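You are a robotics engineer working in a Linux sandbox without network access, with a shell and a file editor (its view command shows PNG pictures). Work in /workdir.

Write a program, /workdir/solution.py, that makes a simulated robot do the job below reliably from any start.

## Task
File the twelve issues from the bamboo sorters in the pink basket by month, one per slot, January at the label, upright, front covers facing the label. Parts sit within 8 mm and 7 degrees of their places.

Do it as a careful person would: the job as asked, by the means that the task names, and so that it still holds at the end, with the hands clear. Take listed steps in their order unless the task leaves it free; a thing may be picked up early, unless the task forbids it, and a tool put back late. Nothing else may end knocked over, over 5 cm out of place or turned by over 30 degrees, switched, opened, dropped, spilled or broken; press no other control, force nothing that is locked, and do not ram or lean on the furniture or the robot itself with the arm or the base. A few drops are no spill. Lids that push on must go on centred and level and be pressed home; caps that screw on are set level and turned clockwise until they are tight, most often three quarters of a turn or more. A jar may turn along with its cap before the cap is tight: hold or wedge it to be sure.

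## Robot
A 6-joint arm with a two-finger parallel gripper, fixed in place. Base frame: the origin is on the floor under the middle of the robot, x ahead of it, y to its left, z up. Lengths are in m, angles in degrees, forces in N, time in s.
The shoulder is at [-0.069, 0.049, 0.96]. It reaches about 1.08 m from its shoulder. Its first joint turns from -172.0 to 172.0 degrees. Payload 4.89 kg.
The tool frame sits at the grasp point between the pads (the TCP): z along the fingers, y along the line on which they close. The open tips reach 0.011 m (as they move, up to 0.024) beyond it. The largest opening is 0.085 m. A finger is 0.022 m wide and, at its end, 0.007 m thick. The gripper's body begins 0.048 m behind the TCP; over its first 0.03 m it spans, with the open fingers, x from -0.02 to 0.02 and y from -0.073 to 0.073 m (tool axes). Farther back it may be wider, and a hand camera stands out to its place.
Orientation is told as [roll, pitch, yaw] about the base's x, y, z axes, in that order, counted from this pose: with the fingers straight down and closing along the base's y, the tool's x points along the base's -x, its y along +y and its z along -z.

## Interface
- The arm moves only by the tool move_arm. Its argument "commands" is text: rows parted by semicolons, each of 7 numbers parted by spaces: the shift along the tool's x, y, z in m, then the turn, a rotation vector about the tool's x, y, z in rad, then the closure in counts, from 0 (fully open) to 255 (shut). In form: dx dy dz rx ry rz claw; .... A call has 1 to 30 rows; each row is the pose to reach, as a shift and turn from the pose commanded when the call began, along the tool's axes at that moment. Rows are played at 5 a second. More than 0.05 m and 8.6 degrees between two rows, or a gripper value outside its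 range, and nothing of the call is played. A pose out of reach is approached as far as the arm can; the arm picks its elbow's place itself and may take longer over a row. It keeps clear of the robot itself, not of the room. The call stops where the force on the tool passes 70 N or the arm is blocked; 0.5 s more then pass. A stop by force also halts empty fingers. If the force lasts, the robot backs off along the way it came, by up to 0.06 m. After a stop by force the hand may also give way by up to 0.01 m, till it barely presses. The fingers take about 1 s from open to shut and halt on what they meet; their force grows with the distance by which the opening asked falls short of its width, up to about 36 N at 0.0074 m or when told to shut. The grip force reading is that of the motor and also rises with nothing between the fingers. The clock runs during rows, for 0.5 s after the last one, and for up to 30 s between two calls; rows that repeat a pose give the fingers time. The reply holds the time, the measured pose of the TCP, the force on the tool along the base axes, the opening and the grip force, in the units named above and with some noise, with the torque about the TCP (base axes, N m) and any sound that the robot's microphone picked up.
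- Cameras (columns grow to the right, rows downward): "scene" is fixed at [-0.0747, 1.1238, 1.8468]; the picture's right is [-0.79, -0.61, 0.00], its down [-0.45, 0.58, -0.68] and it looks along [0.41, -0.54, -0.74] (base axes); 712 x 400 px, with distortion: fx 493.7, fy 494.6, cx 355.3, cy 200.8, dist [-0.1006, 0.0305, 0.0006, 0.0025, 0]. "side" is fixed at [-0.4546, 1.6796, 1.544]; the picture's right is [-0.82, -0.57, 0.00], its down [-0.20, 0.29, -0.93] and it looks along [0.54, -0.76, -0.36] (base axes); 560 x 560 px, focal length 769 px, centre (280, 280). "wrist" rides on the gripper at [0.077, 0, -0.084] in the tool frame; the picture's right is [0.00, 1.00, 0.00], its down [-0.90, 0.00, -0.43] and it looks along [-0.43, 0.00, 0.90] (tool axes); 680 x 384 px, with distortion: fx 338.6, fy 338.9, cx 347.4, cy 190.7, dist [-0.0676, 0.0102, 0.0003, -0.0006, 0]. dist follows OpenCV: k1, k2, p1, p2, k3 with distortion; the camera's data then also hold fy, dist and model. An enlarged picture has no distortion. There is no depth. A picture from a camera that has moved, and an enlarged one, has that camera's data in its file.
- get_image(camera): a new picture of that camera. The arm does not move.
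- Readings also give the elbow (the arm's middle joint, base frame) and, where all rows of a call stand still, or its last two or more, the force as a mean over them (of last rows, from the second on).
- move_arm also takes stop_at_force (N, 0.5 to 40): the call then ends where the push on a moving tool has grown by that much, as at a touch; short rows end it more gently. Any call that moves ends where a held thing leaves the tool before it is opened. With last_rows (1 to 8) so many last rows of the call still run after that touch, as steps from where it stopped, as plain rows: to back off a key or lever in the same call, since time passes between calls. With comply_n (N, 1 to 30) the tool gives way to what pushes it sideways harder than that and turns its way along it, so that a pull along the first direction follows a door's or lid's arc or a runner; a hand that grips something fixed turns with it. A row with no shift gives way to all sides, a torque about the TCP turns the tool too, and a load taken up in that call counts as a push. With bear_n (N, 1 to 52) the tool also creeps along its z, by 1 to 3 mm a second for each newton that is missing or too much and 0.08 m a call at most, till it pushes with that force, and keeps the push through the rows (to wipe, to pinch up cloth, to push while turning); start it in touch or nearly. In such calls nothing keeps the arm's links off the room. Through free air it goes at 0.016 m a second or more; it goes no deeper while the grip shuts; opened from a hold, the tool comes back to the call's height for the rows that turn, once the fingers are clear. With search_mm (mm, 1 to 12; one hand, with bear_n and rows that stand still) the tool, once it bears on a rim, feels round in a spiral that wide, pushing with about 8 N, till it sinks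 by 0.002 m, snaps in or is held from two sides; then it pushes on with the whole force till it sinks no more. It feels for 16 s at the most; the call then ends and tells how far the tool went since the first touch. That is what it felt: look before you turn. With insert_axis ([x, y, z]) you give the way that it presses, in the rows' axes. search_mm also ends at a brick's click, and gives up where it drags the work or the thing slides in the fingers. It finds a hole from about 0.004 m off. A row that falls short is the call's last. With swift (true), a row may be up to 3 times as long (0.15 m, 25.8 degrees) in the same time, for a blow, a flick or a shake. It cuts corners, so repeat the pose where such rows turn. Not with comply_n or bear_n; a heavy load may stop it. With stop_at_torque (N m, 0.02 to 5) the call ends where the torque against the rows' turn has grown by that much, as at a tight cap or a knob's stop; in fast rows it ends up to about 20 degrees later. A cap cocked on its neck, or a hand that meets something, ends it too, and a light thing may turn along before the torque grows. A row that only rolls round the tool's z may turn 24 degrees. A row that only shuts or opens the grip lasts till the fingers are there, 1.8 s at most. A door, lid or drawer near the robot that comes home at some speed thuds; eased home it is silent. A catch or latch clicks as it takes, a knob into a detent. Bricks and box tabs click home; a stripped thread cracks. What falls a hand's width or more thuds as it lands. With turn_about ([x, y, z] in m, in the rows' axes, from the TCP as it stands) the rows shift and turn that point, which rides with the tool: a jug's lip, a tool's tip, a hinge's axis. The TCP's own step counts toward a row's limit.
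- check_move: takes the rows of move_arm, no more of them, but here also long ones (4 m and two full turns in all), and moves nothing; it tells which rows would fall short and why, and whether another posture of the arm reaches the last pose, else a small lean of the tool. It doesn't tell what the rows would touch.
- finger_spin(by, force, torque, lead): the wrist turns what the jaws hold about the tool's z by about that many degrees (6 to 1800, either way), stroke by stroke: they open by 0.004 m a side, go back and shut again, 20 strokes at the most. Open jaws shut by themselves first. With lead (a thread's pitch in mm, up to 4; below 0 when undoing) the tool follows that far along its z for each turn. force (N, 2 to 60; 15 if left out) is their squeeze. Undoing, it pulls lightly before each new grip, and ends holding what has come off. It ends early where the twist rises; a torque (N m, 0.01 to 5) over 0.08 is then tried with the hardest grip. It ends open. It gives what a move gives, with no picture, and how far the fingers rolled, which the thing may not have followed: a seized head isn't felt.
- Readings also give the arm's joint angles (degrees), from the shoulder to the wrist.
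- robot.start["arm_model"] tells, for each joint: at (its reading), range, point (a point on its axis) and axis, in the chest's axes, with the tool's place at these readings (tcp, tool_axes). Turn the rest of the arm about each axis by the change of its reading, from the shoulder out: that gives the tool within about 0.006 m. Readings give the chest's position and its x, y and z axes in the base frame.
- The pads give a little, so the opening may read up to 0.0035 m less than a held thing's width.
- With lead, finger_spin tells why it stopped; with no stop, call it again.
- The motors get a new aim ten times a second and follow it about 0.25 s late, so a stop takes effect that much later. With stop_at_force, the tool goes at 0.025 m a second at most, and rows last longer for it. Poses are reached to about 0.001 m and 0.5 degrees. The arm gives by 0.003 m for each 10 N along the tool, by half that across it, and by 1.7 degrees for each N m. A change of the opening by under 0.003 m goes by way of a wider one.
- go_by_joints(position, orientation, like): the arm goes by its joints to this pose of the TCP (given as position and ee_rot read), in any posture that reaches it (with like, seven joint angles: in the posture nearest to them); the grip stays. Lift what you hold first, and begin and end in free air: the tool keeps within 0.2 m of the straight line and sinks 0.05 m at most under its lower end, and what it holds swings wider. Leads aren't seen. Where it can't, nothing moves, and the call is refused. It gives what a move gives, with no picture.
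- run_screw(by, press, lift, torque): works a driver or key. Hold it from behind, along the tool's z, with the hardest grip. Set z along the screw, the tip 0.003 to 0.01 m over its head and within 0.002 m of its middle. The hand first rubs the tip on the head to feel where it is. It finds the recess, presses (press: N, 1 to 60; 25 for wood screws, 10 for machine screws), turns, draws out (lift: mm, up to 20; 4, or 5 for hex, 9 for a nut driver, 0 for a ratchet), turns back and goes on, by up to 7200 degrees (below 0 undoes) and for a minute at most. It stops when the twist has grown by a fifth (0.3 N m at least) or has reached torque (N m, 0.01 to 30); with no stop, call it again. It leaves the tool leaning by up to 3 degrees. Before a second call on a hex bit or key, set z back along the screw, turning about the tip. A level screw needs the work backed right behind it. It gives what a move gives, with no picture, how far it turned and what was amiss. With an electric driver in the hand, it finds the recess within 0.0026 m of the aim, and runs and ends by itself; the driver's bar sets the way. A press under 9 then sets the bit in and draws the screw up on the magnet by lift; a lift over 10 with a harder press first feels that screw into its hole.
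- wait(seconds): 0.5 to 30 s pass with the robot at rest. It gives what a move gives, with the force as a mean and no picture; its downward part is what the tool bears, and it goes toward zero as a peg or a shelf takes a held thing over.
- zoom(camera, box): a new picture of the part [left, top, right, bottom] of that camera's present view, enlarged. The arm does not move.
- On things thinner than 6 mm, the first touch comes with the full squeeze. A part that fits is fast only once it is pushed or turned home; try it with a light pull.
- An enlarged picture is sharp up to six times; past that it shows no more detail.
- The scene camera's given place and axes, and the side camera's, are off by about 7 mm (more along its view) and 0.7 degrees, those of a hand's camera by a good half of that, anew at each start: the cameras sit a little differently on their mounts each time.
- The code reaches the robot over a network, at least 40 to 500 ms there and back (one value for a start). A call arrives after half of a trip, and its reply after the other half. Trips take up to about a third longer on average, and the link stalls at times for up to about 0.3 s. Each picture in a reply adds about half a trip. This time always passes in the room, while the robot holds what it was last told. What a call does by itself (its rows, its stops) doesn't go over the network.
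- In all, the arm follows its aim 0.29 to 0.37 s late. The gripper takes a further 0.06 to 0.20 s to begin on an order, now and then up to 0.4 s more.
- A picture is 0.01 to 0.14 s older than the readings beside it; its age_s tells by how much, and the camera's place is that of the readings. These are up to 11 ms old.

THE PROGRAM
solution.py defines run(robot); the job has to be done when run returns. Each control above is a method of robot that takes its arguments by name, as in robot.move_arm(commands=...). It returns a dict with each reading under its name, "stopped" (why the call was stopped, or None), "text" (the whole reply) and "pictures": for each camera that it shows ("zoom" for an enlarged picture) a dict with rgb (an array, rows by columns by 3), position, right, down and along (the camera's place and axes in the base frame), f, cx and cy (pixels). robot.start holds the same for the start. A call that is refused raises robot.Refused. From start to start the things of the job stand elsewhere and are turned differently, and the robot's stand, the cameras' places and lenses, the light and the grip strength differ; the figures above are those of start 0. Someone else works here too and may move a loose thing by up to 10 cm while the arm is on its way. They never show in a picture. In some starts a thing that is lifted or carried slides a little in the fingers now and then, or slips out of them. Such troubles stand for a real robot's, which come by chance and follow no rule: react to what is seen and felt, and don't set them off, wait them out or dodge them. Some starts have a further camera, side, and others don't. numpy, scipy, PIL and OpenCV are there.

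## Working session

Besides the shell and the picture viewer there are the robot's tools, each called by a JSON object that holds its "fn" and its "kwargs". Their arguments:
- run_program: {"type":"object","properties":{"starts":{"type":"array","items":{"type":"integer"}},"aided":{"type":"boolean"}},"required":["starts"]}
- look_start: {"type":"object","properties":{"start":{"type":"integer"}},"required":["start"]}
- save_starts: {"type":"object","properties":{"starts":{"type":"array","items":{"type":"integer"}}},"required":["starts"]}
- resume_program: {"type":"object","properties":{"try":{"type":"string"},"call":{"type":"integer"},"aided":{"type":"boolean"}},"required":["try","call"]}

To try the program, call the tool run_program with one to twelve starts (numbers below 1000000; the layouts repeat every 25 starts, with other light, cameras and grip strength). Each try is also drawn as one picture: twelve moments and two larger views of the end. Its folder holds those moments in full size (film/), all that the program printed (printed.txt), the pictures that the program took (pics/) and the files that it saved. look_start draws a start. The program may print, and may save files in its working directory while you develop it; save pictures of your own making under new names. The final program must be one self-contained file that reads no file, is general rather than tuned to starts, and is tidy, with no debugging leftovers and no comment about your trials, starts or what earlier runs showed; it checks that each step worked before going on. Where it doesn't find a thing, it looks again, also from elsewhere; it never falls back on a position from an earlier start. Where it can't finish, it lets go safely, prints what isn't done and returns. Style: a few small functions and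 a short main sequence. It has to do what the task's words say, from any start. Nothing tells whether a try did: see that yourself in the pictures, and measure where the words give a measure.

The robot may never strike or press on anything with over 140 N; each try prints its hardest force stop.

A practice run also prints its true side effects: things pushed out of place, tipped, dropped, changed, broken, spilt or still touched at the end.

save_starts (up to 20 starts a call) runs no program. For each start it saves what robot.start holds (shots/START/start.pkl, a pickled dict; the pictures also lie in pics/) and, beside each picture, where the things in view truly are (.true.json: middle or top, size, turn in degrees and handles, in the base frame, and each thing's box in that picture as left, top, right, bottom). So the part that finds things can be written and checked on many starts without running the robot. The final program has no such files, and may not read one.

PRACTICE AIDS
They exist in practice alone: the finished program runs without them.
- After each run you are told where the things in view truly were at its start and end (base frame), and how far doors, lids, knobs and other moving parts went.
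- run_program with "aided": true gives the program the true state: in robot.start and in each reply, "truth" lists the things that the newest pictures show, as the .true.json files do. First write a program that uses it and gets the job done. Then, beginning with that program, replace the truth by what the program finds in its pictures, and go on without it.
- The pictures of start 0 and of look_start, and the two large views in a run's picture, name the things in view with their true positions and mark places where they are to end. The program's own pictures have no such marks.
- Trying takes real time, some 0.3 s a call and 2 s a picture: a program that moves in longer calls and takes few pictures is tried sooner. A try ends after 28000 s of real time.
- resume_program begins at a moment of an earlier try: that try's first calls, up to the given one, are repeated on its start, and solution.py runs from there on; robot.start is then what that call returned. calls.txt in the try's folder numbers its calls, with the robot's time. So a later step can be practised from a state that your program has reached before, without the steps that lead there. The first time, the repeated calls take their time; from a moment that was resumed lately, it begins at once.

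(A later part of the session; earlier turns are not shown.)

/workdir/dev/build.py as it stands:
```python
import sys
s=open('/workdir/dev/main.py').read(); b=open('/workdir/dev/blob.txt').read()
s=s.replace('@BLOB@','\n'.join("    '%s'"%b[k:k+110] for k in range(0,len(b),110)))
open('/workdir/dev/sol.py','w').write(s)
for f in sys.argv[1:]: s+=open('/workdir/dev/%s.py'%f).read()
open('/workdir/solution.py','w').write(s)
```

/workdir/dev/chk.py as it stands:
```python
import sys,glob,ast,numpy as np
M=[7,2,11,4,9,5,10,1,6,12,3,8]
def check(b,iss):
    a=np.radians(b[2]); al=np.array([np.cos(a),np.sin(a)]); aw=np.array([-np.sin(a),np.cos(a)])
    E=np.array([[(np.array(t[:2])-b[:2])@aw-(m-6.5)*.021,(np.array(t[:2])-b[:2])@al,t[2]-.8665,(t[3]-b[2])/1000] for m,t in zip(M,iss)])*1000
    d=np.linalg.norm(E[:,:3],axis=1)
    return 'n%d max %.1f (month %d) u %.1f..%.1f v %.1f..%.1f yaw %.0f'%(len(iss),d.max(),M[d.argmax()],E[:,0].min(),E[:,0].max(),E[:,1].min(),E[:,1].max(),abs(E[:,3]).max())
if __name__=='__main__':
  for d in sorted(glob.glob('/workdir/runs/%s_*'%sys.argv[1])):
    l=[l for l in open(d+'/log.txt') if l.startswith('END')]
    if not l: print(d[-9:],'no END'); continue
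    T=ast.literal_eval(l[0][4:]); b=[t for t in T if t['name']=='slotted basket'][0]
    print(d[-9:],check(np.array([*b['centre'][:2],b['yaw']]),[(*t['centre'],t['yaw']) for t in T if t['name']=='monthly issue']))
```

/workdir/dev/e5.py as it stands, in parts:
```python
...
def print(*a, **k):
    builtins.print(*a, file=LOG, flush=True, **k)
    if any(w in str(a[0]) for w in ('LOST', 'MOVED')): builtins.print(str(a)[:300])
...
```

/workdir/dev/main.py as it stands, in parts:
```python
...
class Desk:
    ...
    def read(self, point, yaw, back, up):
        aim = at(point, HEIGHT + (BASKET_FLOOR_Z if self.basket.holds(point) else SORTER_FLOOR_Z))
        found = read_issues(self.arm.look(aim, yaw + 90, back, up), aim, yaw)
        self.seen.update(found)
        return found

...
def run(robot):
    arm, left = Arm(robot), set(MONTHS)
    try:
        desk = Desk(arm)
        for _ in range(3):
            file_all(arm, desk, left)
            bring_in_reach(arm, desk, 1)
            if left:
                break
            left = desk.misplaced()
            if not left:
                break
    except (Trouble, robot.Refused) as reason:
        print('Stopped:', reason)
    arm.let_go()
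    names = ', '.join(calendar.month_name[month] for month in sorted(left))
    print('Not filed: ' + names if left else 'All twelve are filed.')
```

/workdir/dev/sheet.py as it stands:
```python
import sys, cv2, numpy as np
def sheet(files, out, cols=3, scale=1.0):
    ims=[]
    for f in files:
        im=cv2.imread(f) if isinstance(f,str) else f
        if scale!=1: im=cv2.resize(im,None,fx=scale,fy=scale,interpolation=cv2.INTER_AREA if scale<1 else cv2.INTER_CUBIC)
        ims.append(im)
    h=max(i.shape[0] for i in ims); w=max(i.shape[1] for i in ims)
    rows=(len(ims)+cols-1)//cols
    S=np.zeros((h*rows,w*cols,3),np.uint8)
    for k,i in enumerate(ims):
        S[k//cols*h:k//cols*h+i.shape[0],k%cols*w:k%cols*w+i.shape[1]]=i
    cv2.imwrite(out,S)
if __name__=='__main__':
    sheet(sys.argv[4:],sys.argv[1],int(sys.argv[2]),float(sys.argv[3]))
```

```bash
cd /workdir && grep get_image runs/021_start22/calls.txt | awk '{printf "%s:%s ", $1, $2}'; echo; ls runs/021_start22/pics/*wrist.png | wc -l; ls runs/021_start22/pics/*wrist.png | tail -45 | xargs -n1 basename | tr '\n' ' '; sed -n 290,402p solution.py; cat dev/e21.py | head -40; cat dev/t20.py | head -40
```

```text
2:0.9 5:5.8 8:9.7 11:13.6 14:17.6 17:22.0 21:26.2 24:35.9 27:46.4 30:55.5 39:76.9 44:89.5 54:109.7 57:112.8 60:119.7 69:142.9 74:155.6 84:174.7 87:177.8 90:185.1 99:207.2 104:219.8 114:238.7 117:241.8 120:249.9 129:272.6 134:285.4 144:303.3 147:306.5 150:316.3 159:338.4 164:351.0 174:368.0 177:370.9 180:380.8 189:404.4 194:417.3 204:433.2 207:436.4 210:444.4 219:468.2 224:481.0 234:496.4 237:499.1 240:506.5 249:527.9 254:540.5 264:556.5 267:559.3 270:569.1 279:593.9 284:606.9 294:622.2 297:625.0 300:634.4 309:657.7 314:670.3 324:684.9 327:687.6 330:696.2 339:718.7 344:731.3 354:746.2 357:748.9 360:755.9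 369:776.2 374:788.6 384:803.2 387:806.0 390:812.8 393:815.7 396:825.0 399:834.2 402:842.7 405:850.6 408:859.2 411:871.5 414:885.7 417:898.3 420:911.2 423:925.2 426:938.2 429:950.4 432:964.3 435:979.9 438:993.8 441:1004.7 444:1016.5 447:1030.3 450:1040.6 453:1053.3 456:1064.2 459:1073.6 462:1085.9 465:1098.7 468:1112.0 471:1124.5 
97
335_wrist.png 338_wrist.png 341_wrist.png 351_wrist.png 356_wrist.png 367_wrist.png 370_wrist.png 373_wrist.png 383_wrist.png 388_wrist.png 398_wrist.png 401_wrist.png 405_wrist.png 414_wrist.png 419_wrist.png 430_wrist.png 433_wrist.png 436_wrist.png 439_wrist.png 442_wrist.png 445_wrist.png 449_wrist.png 452_wrist.png 455_wrist.png 458_wrist.png 461_wrist.png 465_wrist.png 468_wrist.png 471_wrist.png 474_wrist.png 478_wrist.png 481_wrist.png 484_wrist.png 487_wrist.png 491_wrist.png 494_wrist.png 497_wrist.png 500_wrist.png 503_wrist.png 507_wrist.png 510_wrist.png 513_wrist.png 516_wrist.png 519_wrist.png 523_wrist.png     normals = unit(view.project(points + 0.001 * onward) - view.project(points)) @ [[0, 1], [-1, 0]]
    in_picture = np.all((pixels > 5) & (pixels < np.array(view.pink.shape[::-1]) - 6), 1)
    rays = points - view.eye
    wall_hidden = (rays * outward).sum(1) > 0.15 * rays[:, 2]
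    good = in_picture & wall_hidden & (fall.max(1) > 0) & (far_end | (outward @ basket.away < 0.1))
    return good, pixels[good], normals[good]


def fit_basket(views, guess, calibrate=False):
    """Fit the rim. Returns the basket, and how many marks agree on its ends and on its sides.

    To calibrate is to fit the camera's mount too, on the whole rim of the empty basket.
    Otherwise the far end is left out, since issues may hide it.
    """
    def errors(values):
        points = rim_outline(Basket(*values[:3]))[0]
        misses = [(values - start) / spread]
        for view, (good, pixels, normals) in zip(views, marks):
            view.mount = values[3:] if calibrate else view.mount
            misses.append(((view.project(points[good]) - pixels) * normals).sum(1))
        return np.concatenate(misses)

    count = 9 if calibrate else 3
    values = start = np.r_[guess.middle[:2], guess.yaw, np.zeros(6)][:count]
    spread = np.r_[0.03, 0.03, 10, MOUNT_SPREAD][:count]
    for reach in (0.014, 0.006, 0.003):
        marks = [rim_marks(view, Basket(*values[:3]), reach, far_end=calibrate) for view in views]
        values = least_squares(errors, values, loss='cauchy', f_scale=0.7, x_scale=spread).x
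    outward = np.concatenate([rim_outline(guess)[1][good] for good, _, _ in marks])[np.abs(errors(values)[count:]) < 1]
    return Basket(*values[:3]), ((outward @ guess.away) ** 2).sum(), ((outward @ guess.along) ** 2).sum()


def spot_basket(view, near, span, yaws):
    """Where a rim that is pink inside and not outside fits the picture best, to about a centimetre."""
    step, half = 0.004, 44
    cells = np.abs(np.stack(np.meshgrid(*[np.arange(-half, half + 1) * step] * 2), -1))
    beyond = np.linalg.norm(np.maximum(cells - RIM_HALF + RIM_CORNER, 0), axis=-1) - RIM_CORNER
    ring = (-np.sign(beyond) * (np.abs(beyond) < 0.012)).astype(np.float32)
    ticks = np.arange(-span - half * step, span + half * step, step)
    fits = []
    for yaw in yaws:
        grid = at(near, RIM_Z) + ticks[:, None] * heading(yaw) + ticks[:, None, None] * heading(yaw + 90)
        _, score, _, (column, row) = cv2.minMaxLoc(cv2.matchTemplate(view.sample(view.pink, grid), ring, cv2.TM_CCORR))
        fits.append((score, *grid[row + half, column + half, :2], yaw))
    _, x, y, yaw = max(fits)
    square = np.degrees(np.arctan2(y, x)) - 90
    return Basket(x, y, square + (yaw - square + 90) % 180 - 90)


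def spot_again(view, basket):
    return spot_basket(view, basket.middle, 0.13, basket.yaw + np.arange(-30, 31, 2))


def locate_basket(view, last):
    """The basket as the picture shows it, and whether enough of its near end and its sides show to be sure."""
    fits = [fit_basket([view], guess) for guess in (last, spot_again(view, last))]
    basket, ends, sides = max(fits, key=lambda fit: sum(fit[1:]))
    return basket, ends > 20 and sides > 4


def overviews(arm):
    yield arm.picture('scene')
    for bearing in (45, 0, 90):
        yield arm.look(at(ARM_BASE + 0.75 * heading(bearing), RIM_Z), bearing, 0.25, 0.55)
        yield arm.picture('scene')


def find_basket(arm):
    """Find the basket, and calibrate the wrist camera on its rim seen from three sides."""
    for overview in overviews(arm):
        guess = spot_basket(overview, ARM_BASE, 1.0, range(0, 180, 5))
        if not 0.45 < radius(guess.middle) < 0.95:
            continue
        guess = spot_again(arm.look(guess.middle, guess.yaw + 90, 0.15, 0.42), guess)
        views = [arm.look(guess.middle - 0.05 * guess.away + 0.05 * heading(bearing), bearing, 0.13, 0.34)
                 for bearing in guess.yaw + np.array([0, 90, 180])]
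        basket, ends, sides = fit_basket(views, guess, calibrate=True)
        if ends + sides > 180:
            arm.mount = views[0].mount
            return basket
    raise Trouble('the basket was not found')


def label_is_near(arm, basket):
    """Whether the label covers the pink of the end wall that faces the robot."""
    wall = basket.middle - 0.14 * basket.away - 0.047 * UP
    sides, rows = np.arange(-0.09, 0.09, 0.002), np.arange(-0.01, 0.01, 0.002)
    for swing in (0, -20, 20):
        view = arm.look(wall, basket.yaw + 90 + swing, 0.19, 0.29)
        pink = view.sample(view.pink, wall + sides[:, None] * basket.along + rows[:, None, None] * UP).mean(0)
        middle, flanks = pink[np.abs(sides) < 0.035].mean(), pink[np.abs(sides) > 0.065].mean()
        if flanks > 0.4 and abs(middle / flanks - 0.5) > 0.2:
            return middle < flanks / 2
    raise Trouble('the end with the label was not found')


# ---------------------------------------------------------------- reading the issues

def strokes(bands):
    return bands - gaussian_filter1d(bands, 5)


def cover_patterns():
    bits = np.unpackbits(np.frombuffer(zlib.decompress(base64.b85decode(COVER_BANDS)), np.uint8))
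    bands = np.pad(bits.reshape(24, 205, 2, 16).mean(2).swapaxes(1, 2), ((0, 0), (1, 1), (0, 0)), 'edge')
    patterns = strokes(gaussian_filter(bands, (0, 1.0, 0.7)))[:, :, 6:-6]
    return patterns / np.linalg.norm(patterns, axis=(1, 2), keepdims=True)


def edge_yaws(view, aim, yaw):
    """The directions in which the clearest straight edges run near the aim."""
    yaws = yaw + np.arange(-35, 35, 0.5)
    sides, depths = np.arange(-0.11, 0.11, 0.003)[:, None], np.arange(-0.07, 0.07, 0.001)[:, None, None]
import sys; sys.path.insert(0,'/workdir/dev')
from chk import check
import numpy as np
D='''12 523 576 -46|534 584 458 512 593 645 486 542 564 613 504 554 578 628 439 496 516 572 609 658 471 523 548 599
13 512 600 -47|521 611 443 539 584 667 476 567 551 638 489 582 568 652 427 521 506 595 599 680 459 553 537 624
14 476 568 -48|486 577 407 507 548 633 439 536 517 606 454 549 533 620 393 492 471 563 563 648 424 521 500 592
15 453 544 -45|463 554 388 480 521 614 416 510 492 584 433 525 507 599 374 464 446 540 537 627 402 496 477 569
16 502 537 -44|509 544 435 469 571 606 468 501 543 576 482 516 556 591 423 453 498 531 585 623 453 485 528 560
17 509 598 -46|520 607 443 535 581 664 475 563 549 637 487 580 565 650 425 517 504 593 594 680 459 548 534 621
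18 582 558 -46|593 567 517 494 654 623 546 524 623 595 561 539 638 610 498 478 577 551 669 639 530 509 605 583
19 494 589 -49|504 598 426 529 566 656 456 558 534 623 474 570 551 640 408 512 488 585 582 668 442 541 519 612
20 478 647 -45|487 656 412 579 545 717 443 612 516 686 458 627 532 701 396 564 470 644 561 730 429 597 502 672
21 480 558 -41|490 566 418 490 544 631 448 520 515 599 461 537 531 616 405 469 475 553 557 648 433 504 503 583
22 496 583 -42|504 593 436 515 562 655 463 547 535 623 473 557 546 640 419 496 491 578 575 670 449 531 519 608
23 457 629 -43|468 638 395 562 522 701 422 595 492 668 437 608 510 683 380 543 451 624 539 715 407 575 481 652'''
if __name__=='__main__':
  for l in (open(sys.argv[1]).read().strip() if len(sys.argv)>1 else D).split('\n'):
    a,b=l.split('|'); s,x,y,w=map(float,a.split()); P=np.array(b.split(),float).reshape(12,2)/1000
    print(int(s),check(np.array([x/1000,y/1000,w]),[(*p,0.8665,w) for p in P]))
import sys,pickle,cv2,numpy as np
sys.path.insert(0,'/workdir/dev')
from sol import *
from sheet import sheet
ims=[]
for a in sys.argv[1:]:
  run,tags=a.split(':')
  S=pickle.load(open('/workdir/runs/%s/shots.pkl'%run,'rb'))
  for o in S:
    if o['tag'] in tags.split(','):
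        p=o['pictures']['wrist']; p['rgb']=cv2.imdecode(p['rgb'],1)
        v=View(p,o['mount']); t=[t for t in o['truth'] if t['name']=='slotted basket'][0]
        b=Basket(*t['centre'][:2],t['yaw'])
        n,m,y=max(o['fits'],key=lambda f:f[0]); f=Basket(*m[:2],y)
        good,px,nr=rim_marks(v,f,0.003,True)
        im=np.ascontiguousarray((255*(p['rgb']/255.)**0.7).astype(np.uint8)[...,::-1])
        for q in v.project(rim_outline(b)[0]): cv2.circle(im,tuple((q).astype(int).tolist()),1,(255,0,0),-1)
        for q in px: cv2.circle(im,tuple((q).astype(int).tolist()),1,(0,255,0),-1)
        cv2.putText(im,run[-3:]+':'+o['tag'],(5,20),0,0.6,(0,255,255),2)
        print(o['tag'],n,(f.middle-b.middle)@b.away*1000,(f.middle-b.middle)@b.along*1000,f.yaw-b.yaw, 'true fit',fit_basket([v],b)[1:])
        ims.append(im)
sheet(ims,'/workdir/view/a.png',2,1)
```

```bash
cd /workdir && cat dev/sheet.py; python3 - <<'E'
import sys,cv2,numpy as np
sys.path.insert(0,'dev')
from sheet import sheet
ims=[]
for n in (442,445,449,452,455,458):
    im=cv2.imread('runs/021_start22/pics/%03d_wrist.png'%n)
    im=(255*(im/255.)**0.7).astype(np.uint8)
    cv2.putText(im,str(n),(5,20),0,0.6,(0,255,255),2)
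    ims.append(im)
sheet(ims,'/workdir/view/a.png',2,1)
E
```

```text
import sys, cv2, numpy as np
def sheet(files, out, cols=3, scale=1.0):
    ims=[]
    for f in files:
        im=cv2.imread(f) if isinstance(f,str) else f
        if scale!=1: im=cv2.resize(im,None,fx=scale,fy=scale,interpolation=cv2.INTER_AREA if scale<1 else cv2.INTER_CUBIC)
        ims.append(im)
    h=max(i.shape[0] for i in ims); w=max(i.shape[1] for i in ims)
    rows=(len(ims)+cols-1)//cols
    S=np.zeros((h*rows,w*cols,3),np.uint8)
    for k,i in enumerate(ims):
        S[k//cols*h:k//cols*h+i.shape[0],k%cols*w:k%cols*w+i.shape[1]]=i
    cv2.imwrite(out,S)
if __name__=='__main__':
    sheet(sys.argv[4:],sys.argv[1],int(sys.argv[2]),float(sys.argv[3]))
```

View /workdir/view/a.png

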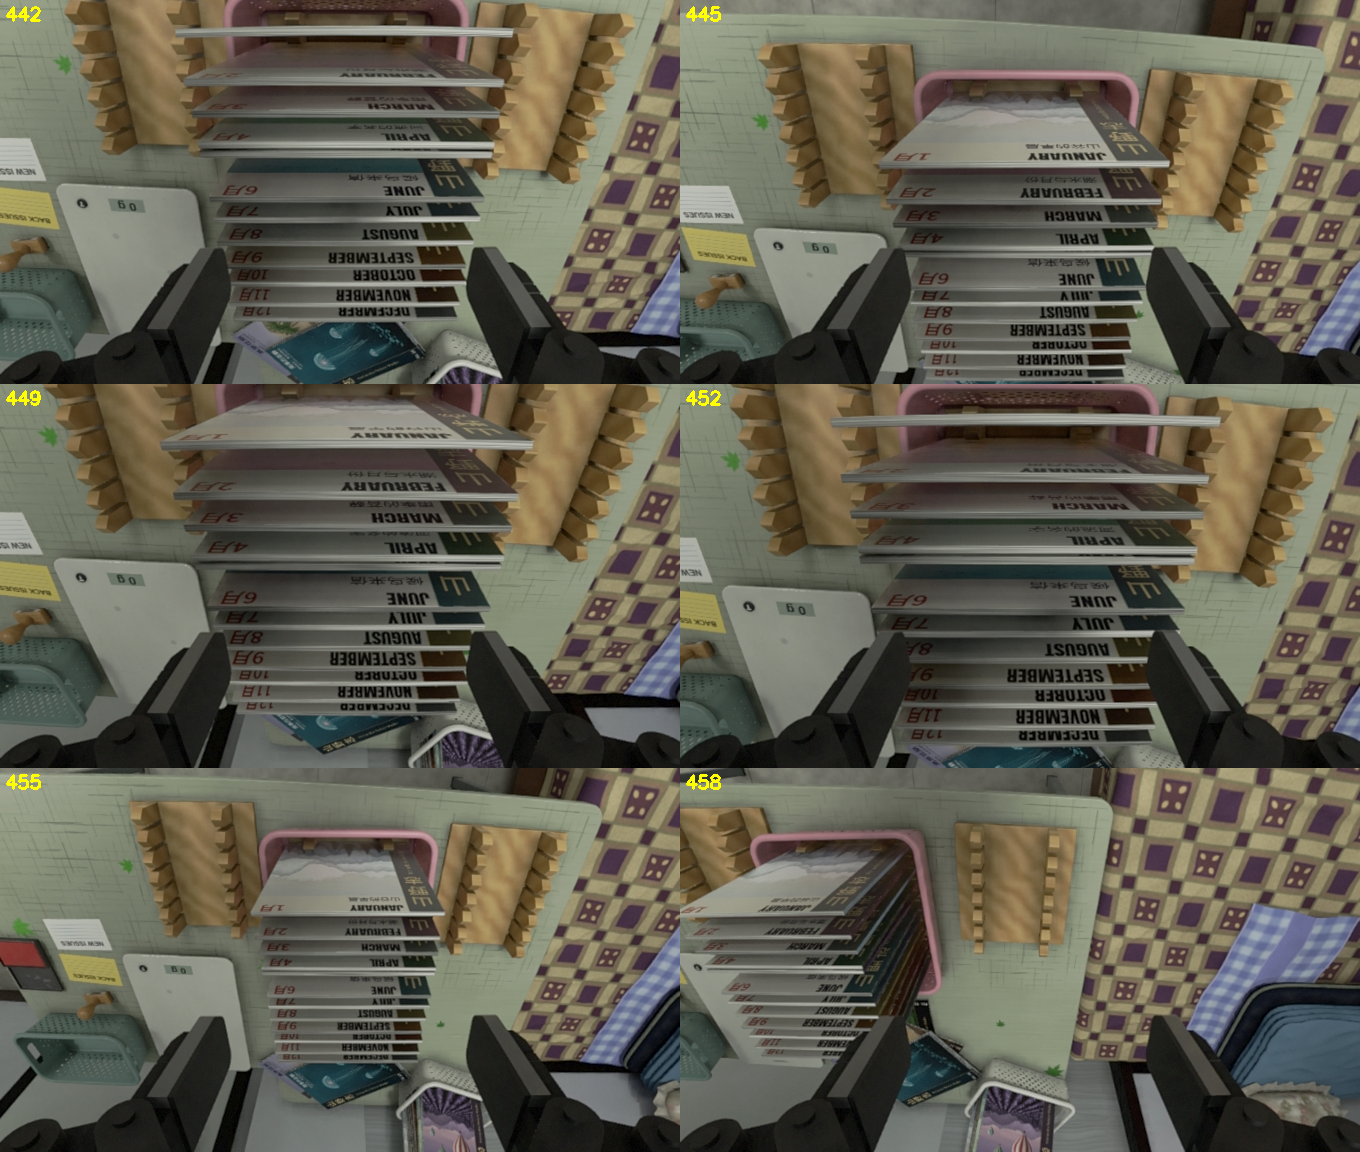

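```bash
cd /workdir && cp solution.py dev/solution_021.py && cp dev/main.py dev/main_021.py && python3 - <<'E'
s=open('dev/main.py').read()
old="print('Not filed: ' + names if left else 'All twelve are filed.')"
new="print('Not seen in their slots: ' + names if left else 'All twelve are filed.')"
assert s.count(old)==1
open('dev/main.py','w').write(s.replace(old,new))
E
python3 dev/build.py; diff solution.py dev/solution_021.py; ls runs | tr '\n' ' '; echo; grep -il "slip" runs/*/printed.txt | tr '\n' ' '; cat dev/chk.py | head -30
```

```text
717c717
<     print('Not seen in their slots: ' + names if left else 'All twelve are filed.')
---
>     print('Not filed: ' + names if left else 'All twelve are filed.')
002_start1 003_start0 004_start0 005_start7 006_start4 007_start0 007_start1 007_start2 007_start3 007_start5 007_start8 008_start10 008_start11 008_start25 008_start26 008_start27 008_start28 008_start29 008_start30 008_start33 008_start6 008_start7 008_start9 009_start10 009_start6 009_start7 010_start26 010_start27 010_start29 010_start30 010_start7 010_start9 011_start50 011_start51 011_start52 011_start53 011_start54 011_start55 011_start56 011_start57 011_start58 011_start59 011_start60 011_start61 012_start75 012_start76 012_start77 012_start79 012_start81 012_start83 012_start84 012_start85 013_start77 014_start0 015_start100 015_start101 015_start102 015_start103 015_start104 015_start105 015_start106 015_start107 015_start108 015_start109 015_start110 015_start111 016_start125 016_start126 016_start127 016_start128 016_start129 016_start130 016_start131 016_start132 016_start133 016_start134 016_start135 016_start136 017_start150 017_start151 017_start152 017_start153 017_start157 017_start161 018_start153 018_start154 018_start155 018_start157 018_start158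 018_start160 019_start175 019_start177 019_start178 019_start180 019_start181 019_start182 019_start184 019_start186 020_start201 020_start202 020_start208 021_start12 021_start13 021_start14 021_start15 021_start16 021_start17 021_start18 021_start19 021_start20 021_start21 021_start22 021_start23 
runs/021_start14/printed.txt runs/021_start15/printed.txt runs/021_start17/printed.txt import sys,glob,ast,numpy as np
M=[7,2,11,4,9,5,10,1,6,12,3,8]
def check(b,iss):
    a=np.radians(b[2]); al=np.array([np.cos(a),np.sin(a)]); aw=np.array([-np.sin(a),np.cos(a)])
    E=np.array([[(np.array(t[:2])-b[:2])@aw-(m-6.5)*.021,(np.array(t[:2])-b[:2])@al,t[2]-.8665,(t[3]-b[2])/1000] for m,t in zip(M,iss)])*1000
    d=np.linalg.norm(E[:,:3],axis=1)
    return 'n%d max %.1f (month %d) u %.1f..%.1f v %.1f..%.1f yaw %.0f'%(len(iss),d.max(),M[d.argmax()],E[:,0].min(),E[:,0].max(),E[:,1].min(),E[:,1].max(),abs(E[:,3]).max())
if __name__=='__main__':
  for d in sorted(glob.glob('/workdir/runs/%s_*'%sys.argv[1])):
    l=[l for l in open(d+'/log.txt') if l.startswith('END')]
    if not l: print(d[-9:],'no END'); continue
    T=ast.literal_eval(l[0][4:]); b=[t for t in T if t['name']=='slotted basket'][0]
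    print(d[-9:],check(np.array([*b['centre'][:2],b['yaw']]),[(*t['centre'],t['yaw']) for t in T if t['name']=='monthly issue']))
```

```bash
cd /workdir && grep -i "slip" runs/01[5-6]*/log.txt 2>/dev/null | cut -c1-160 | head -40; echo; grep -il "slip" runs/*/log.txt | tr '\n' ' '; echo; for s in 14 15 17; do echo == $s; cat runs/021_start$s/printed.txt; grep -n -i "stop\|left\|slip" runs/021_start$s/calls.txt | head; done
```

```text
runs/015_start100/log.txt:   STOP 99 258.2 bring_over<put_in_slot row 2: SLIP [0.5237, 0.5098, 1.294] [0.7, -0.7, 0.6] 0.0
runs/015_start100/log.txt:   STOP 117 298.3 skim<put_in_slot row 4: SLIP [0.5719, 0.5647, 1.0886] [0.6, -0.4, -1.2] 0.0
runs/015_start100/log.txt:   STOP 218 545.3 bring_over<put_in_slot row 11: SLIP [0.5285, 0.5158, 1.1229] [-0.5, -0.1, -0.2] 0.0
runs/015_start104/log.txt:   STOP 147 361.5 lift<bring_over row 8: SLIP [0.4474, 0.705, 1.1097] [-0.1, -0.1, 0.1] 0.0
runs/015_start109/log.txt:   STOP 52 100.2 lift<bring_over row 8: SLIP [0.8152, 0.3008, 1.1057] [-0.2, 0.0, -0.7] 0.0002
runs/015_start109/log.txt:   STOP 96 204.0 set_claw<picture row 1: SLIP [0.557, 0.454, 1.3256] [0.4, 0.2, 0.2] 0.0001
runs/015_start109/log.txt:   STOP 294 638.3 lift<bring_over row 8: SLIP [0.4644, 0.7229, 1.1119] [0.2, 0.3, 0.1] 0.0
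runs/015_start109/log.txt:   STOP 307 669.0 lift<bring_over row 14: SLIP [0.4544, 0.702, 1.2174] [0.4, 0.6, -2.0] 0.0003
runs/015_start109/log.txt:   STOP 320 699.8 lift<bring_over row 11: SLIP [0.4576, 0.7083, 1.1695] [1.1, -0.2, -1.6] 0.0
runs/015_start111/log.txt:   STOP 194 456.9 lift<bring_over row 8: SLIP [0.1988, 0.6933, 1.1043] [0.4, -0.4, 0.1] 0.0
runs/016_start127/log.txt:   STOP 126 298.2 lift<bring_over row 10: SLIP [0.3605, 0.7173, 1.1476] [-0.5, -0.2, 0.2] 0.0
runs/016_start127/log.txt:   STOP 202 467.8 lift<bring_over row 14: SLIP [0.2533, 0.6325, 1.2194] [-0.1, 0.6, -1.2] 0.0002
runs/016_start128/log.txt:   STOP 165 380.2 skim<put_in_slot row 4: SLIP [0.6262, 0.4989, 1.0886] [0.3, -0.4, 0.0] 0.0
runs/016_start131/log.txt:   STOP 306 716.7 lift<bring_over row 7: SLIP [0.7953, 0.339, 1.1007] [1.0, -0.6, -0.9] 0.0002
runs/016_start135/log.txt:   STOP 121 286.6 lift<bring_over row 7: SLIP [0.649, 0.2591, 1.1046] [-0.4, 0.0, 0.2] 0.0001
runs/016_start135/log.txt:   STOP 137 320.2 lift<bring_over row 8: SLIP [0.6488, 0.2613, 1.1228] [-0.3, -0.3, 0.1] 0.0001
runs/016_start135/log.txt:   STOP 213 495.7 lift<bring_over row 8: SLIP [0.7669, 0.3834, 1.1226] [-0.1, -0.3, -0.1] 0.0

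runs/012_start77/log.txt runs/012_start85/log.txt runs/015_start100/log.txt runs/015_start104/log.txt runs/015_start109/log.txt runs/015_start111/log.txt runs/016_start127/log.txt runs/016_start128/log.txt runs/016_start131/log.txt runs/016_start135/log.txt runs/017_start150/log.txt runs/017_start153/log.txt runs/018_start153/log.txt runs/018_start158/log.txt runs/019_start182/log.txt 
== 14
March slipped out of the fingers.
February slipped out of the fingers.
All twelve are filed.
== 15
December slipped out of the fingers.
All twelve are filed.
== 17
October slipped out of the fingers.
June slipped out of the fingers.
All twelve are filed.
```

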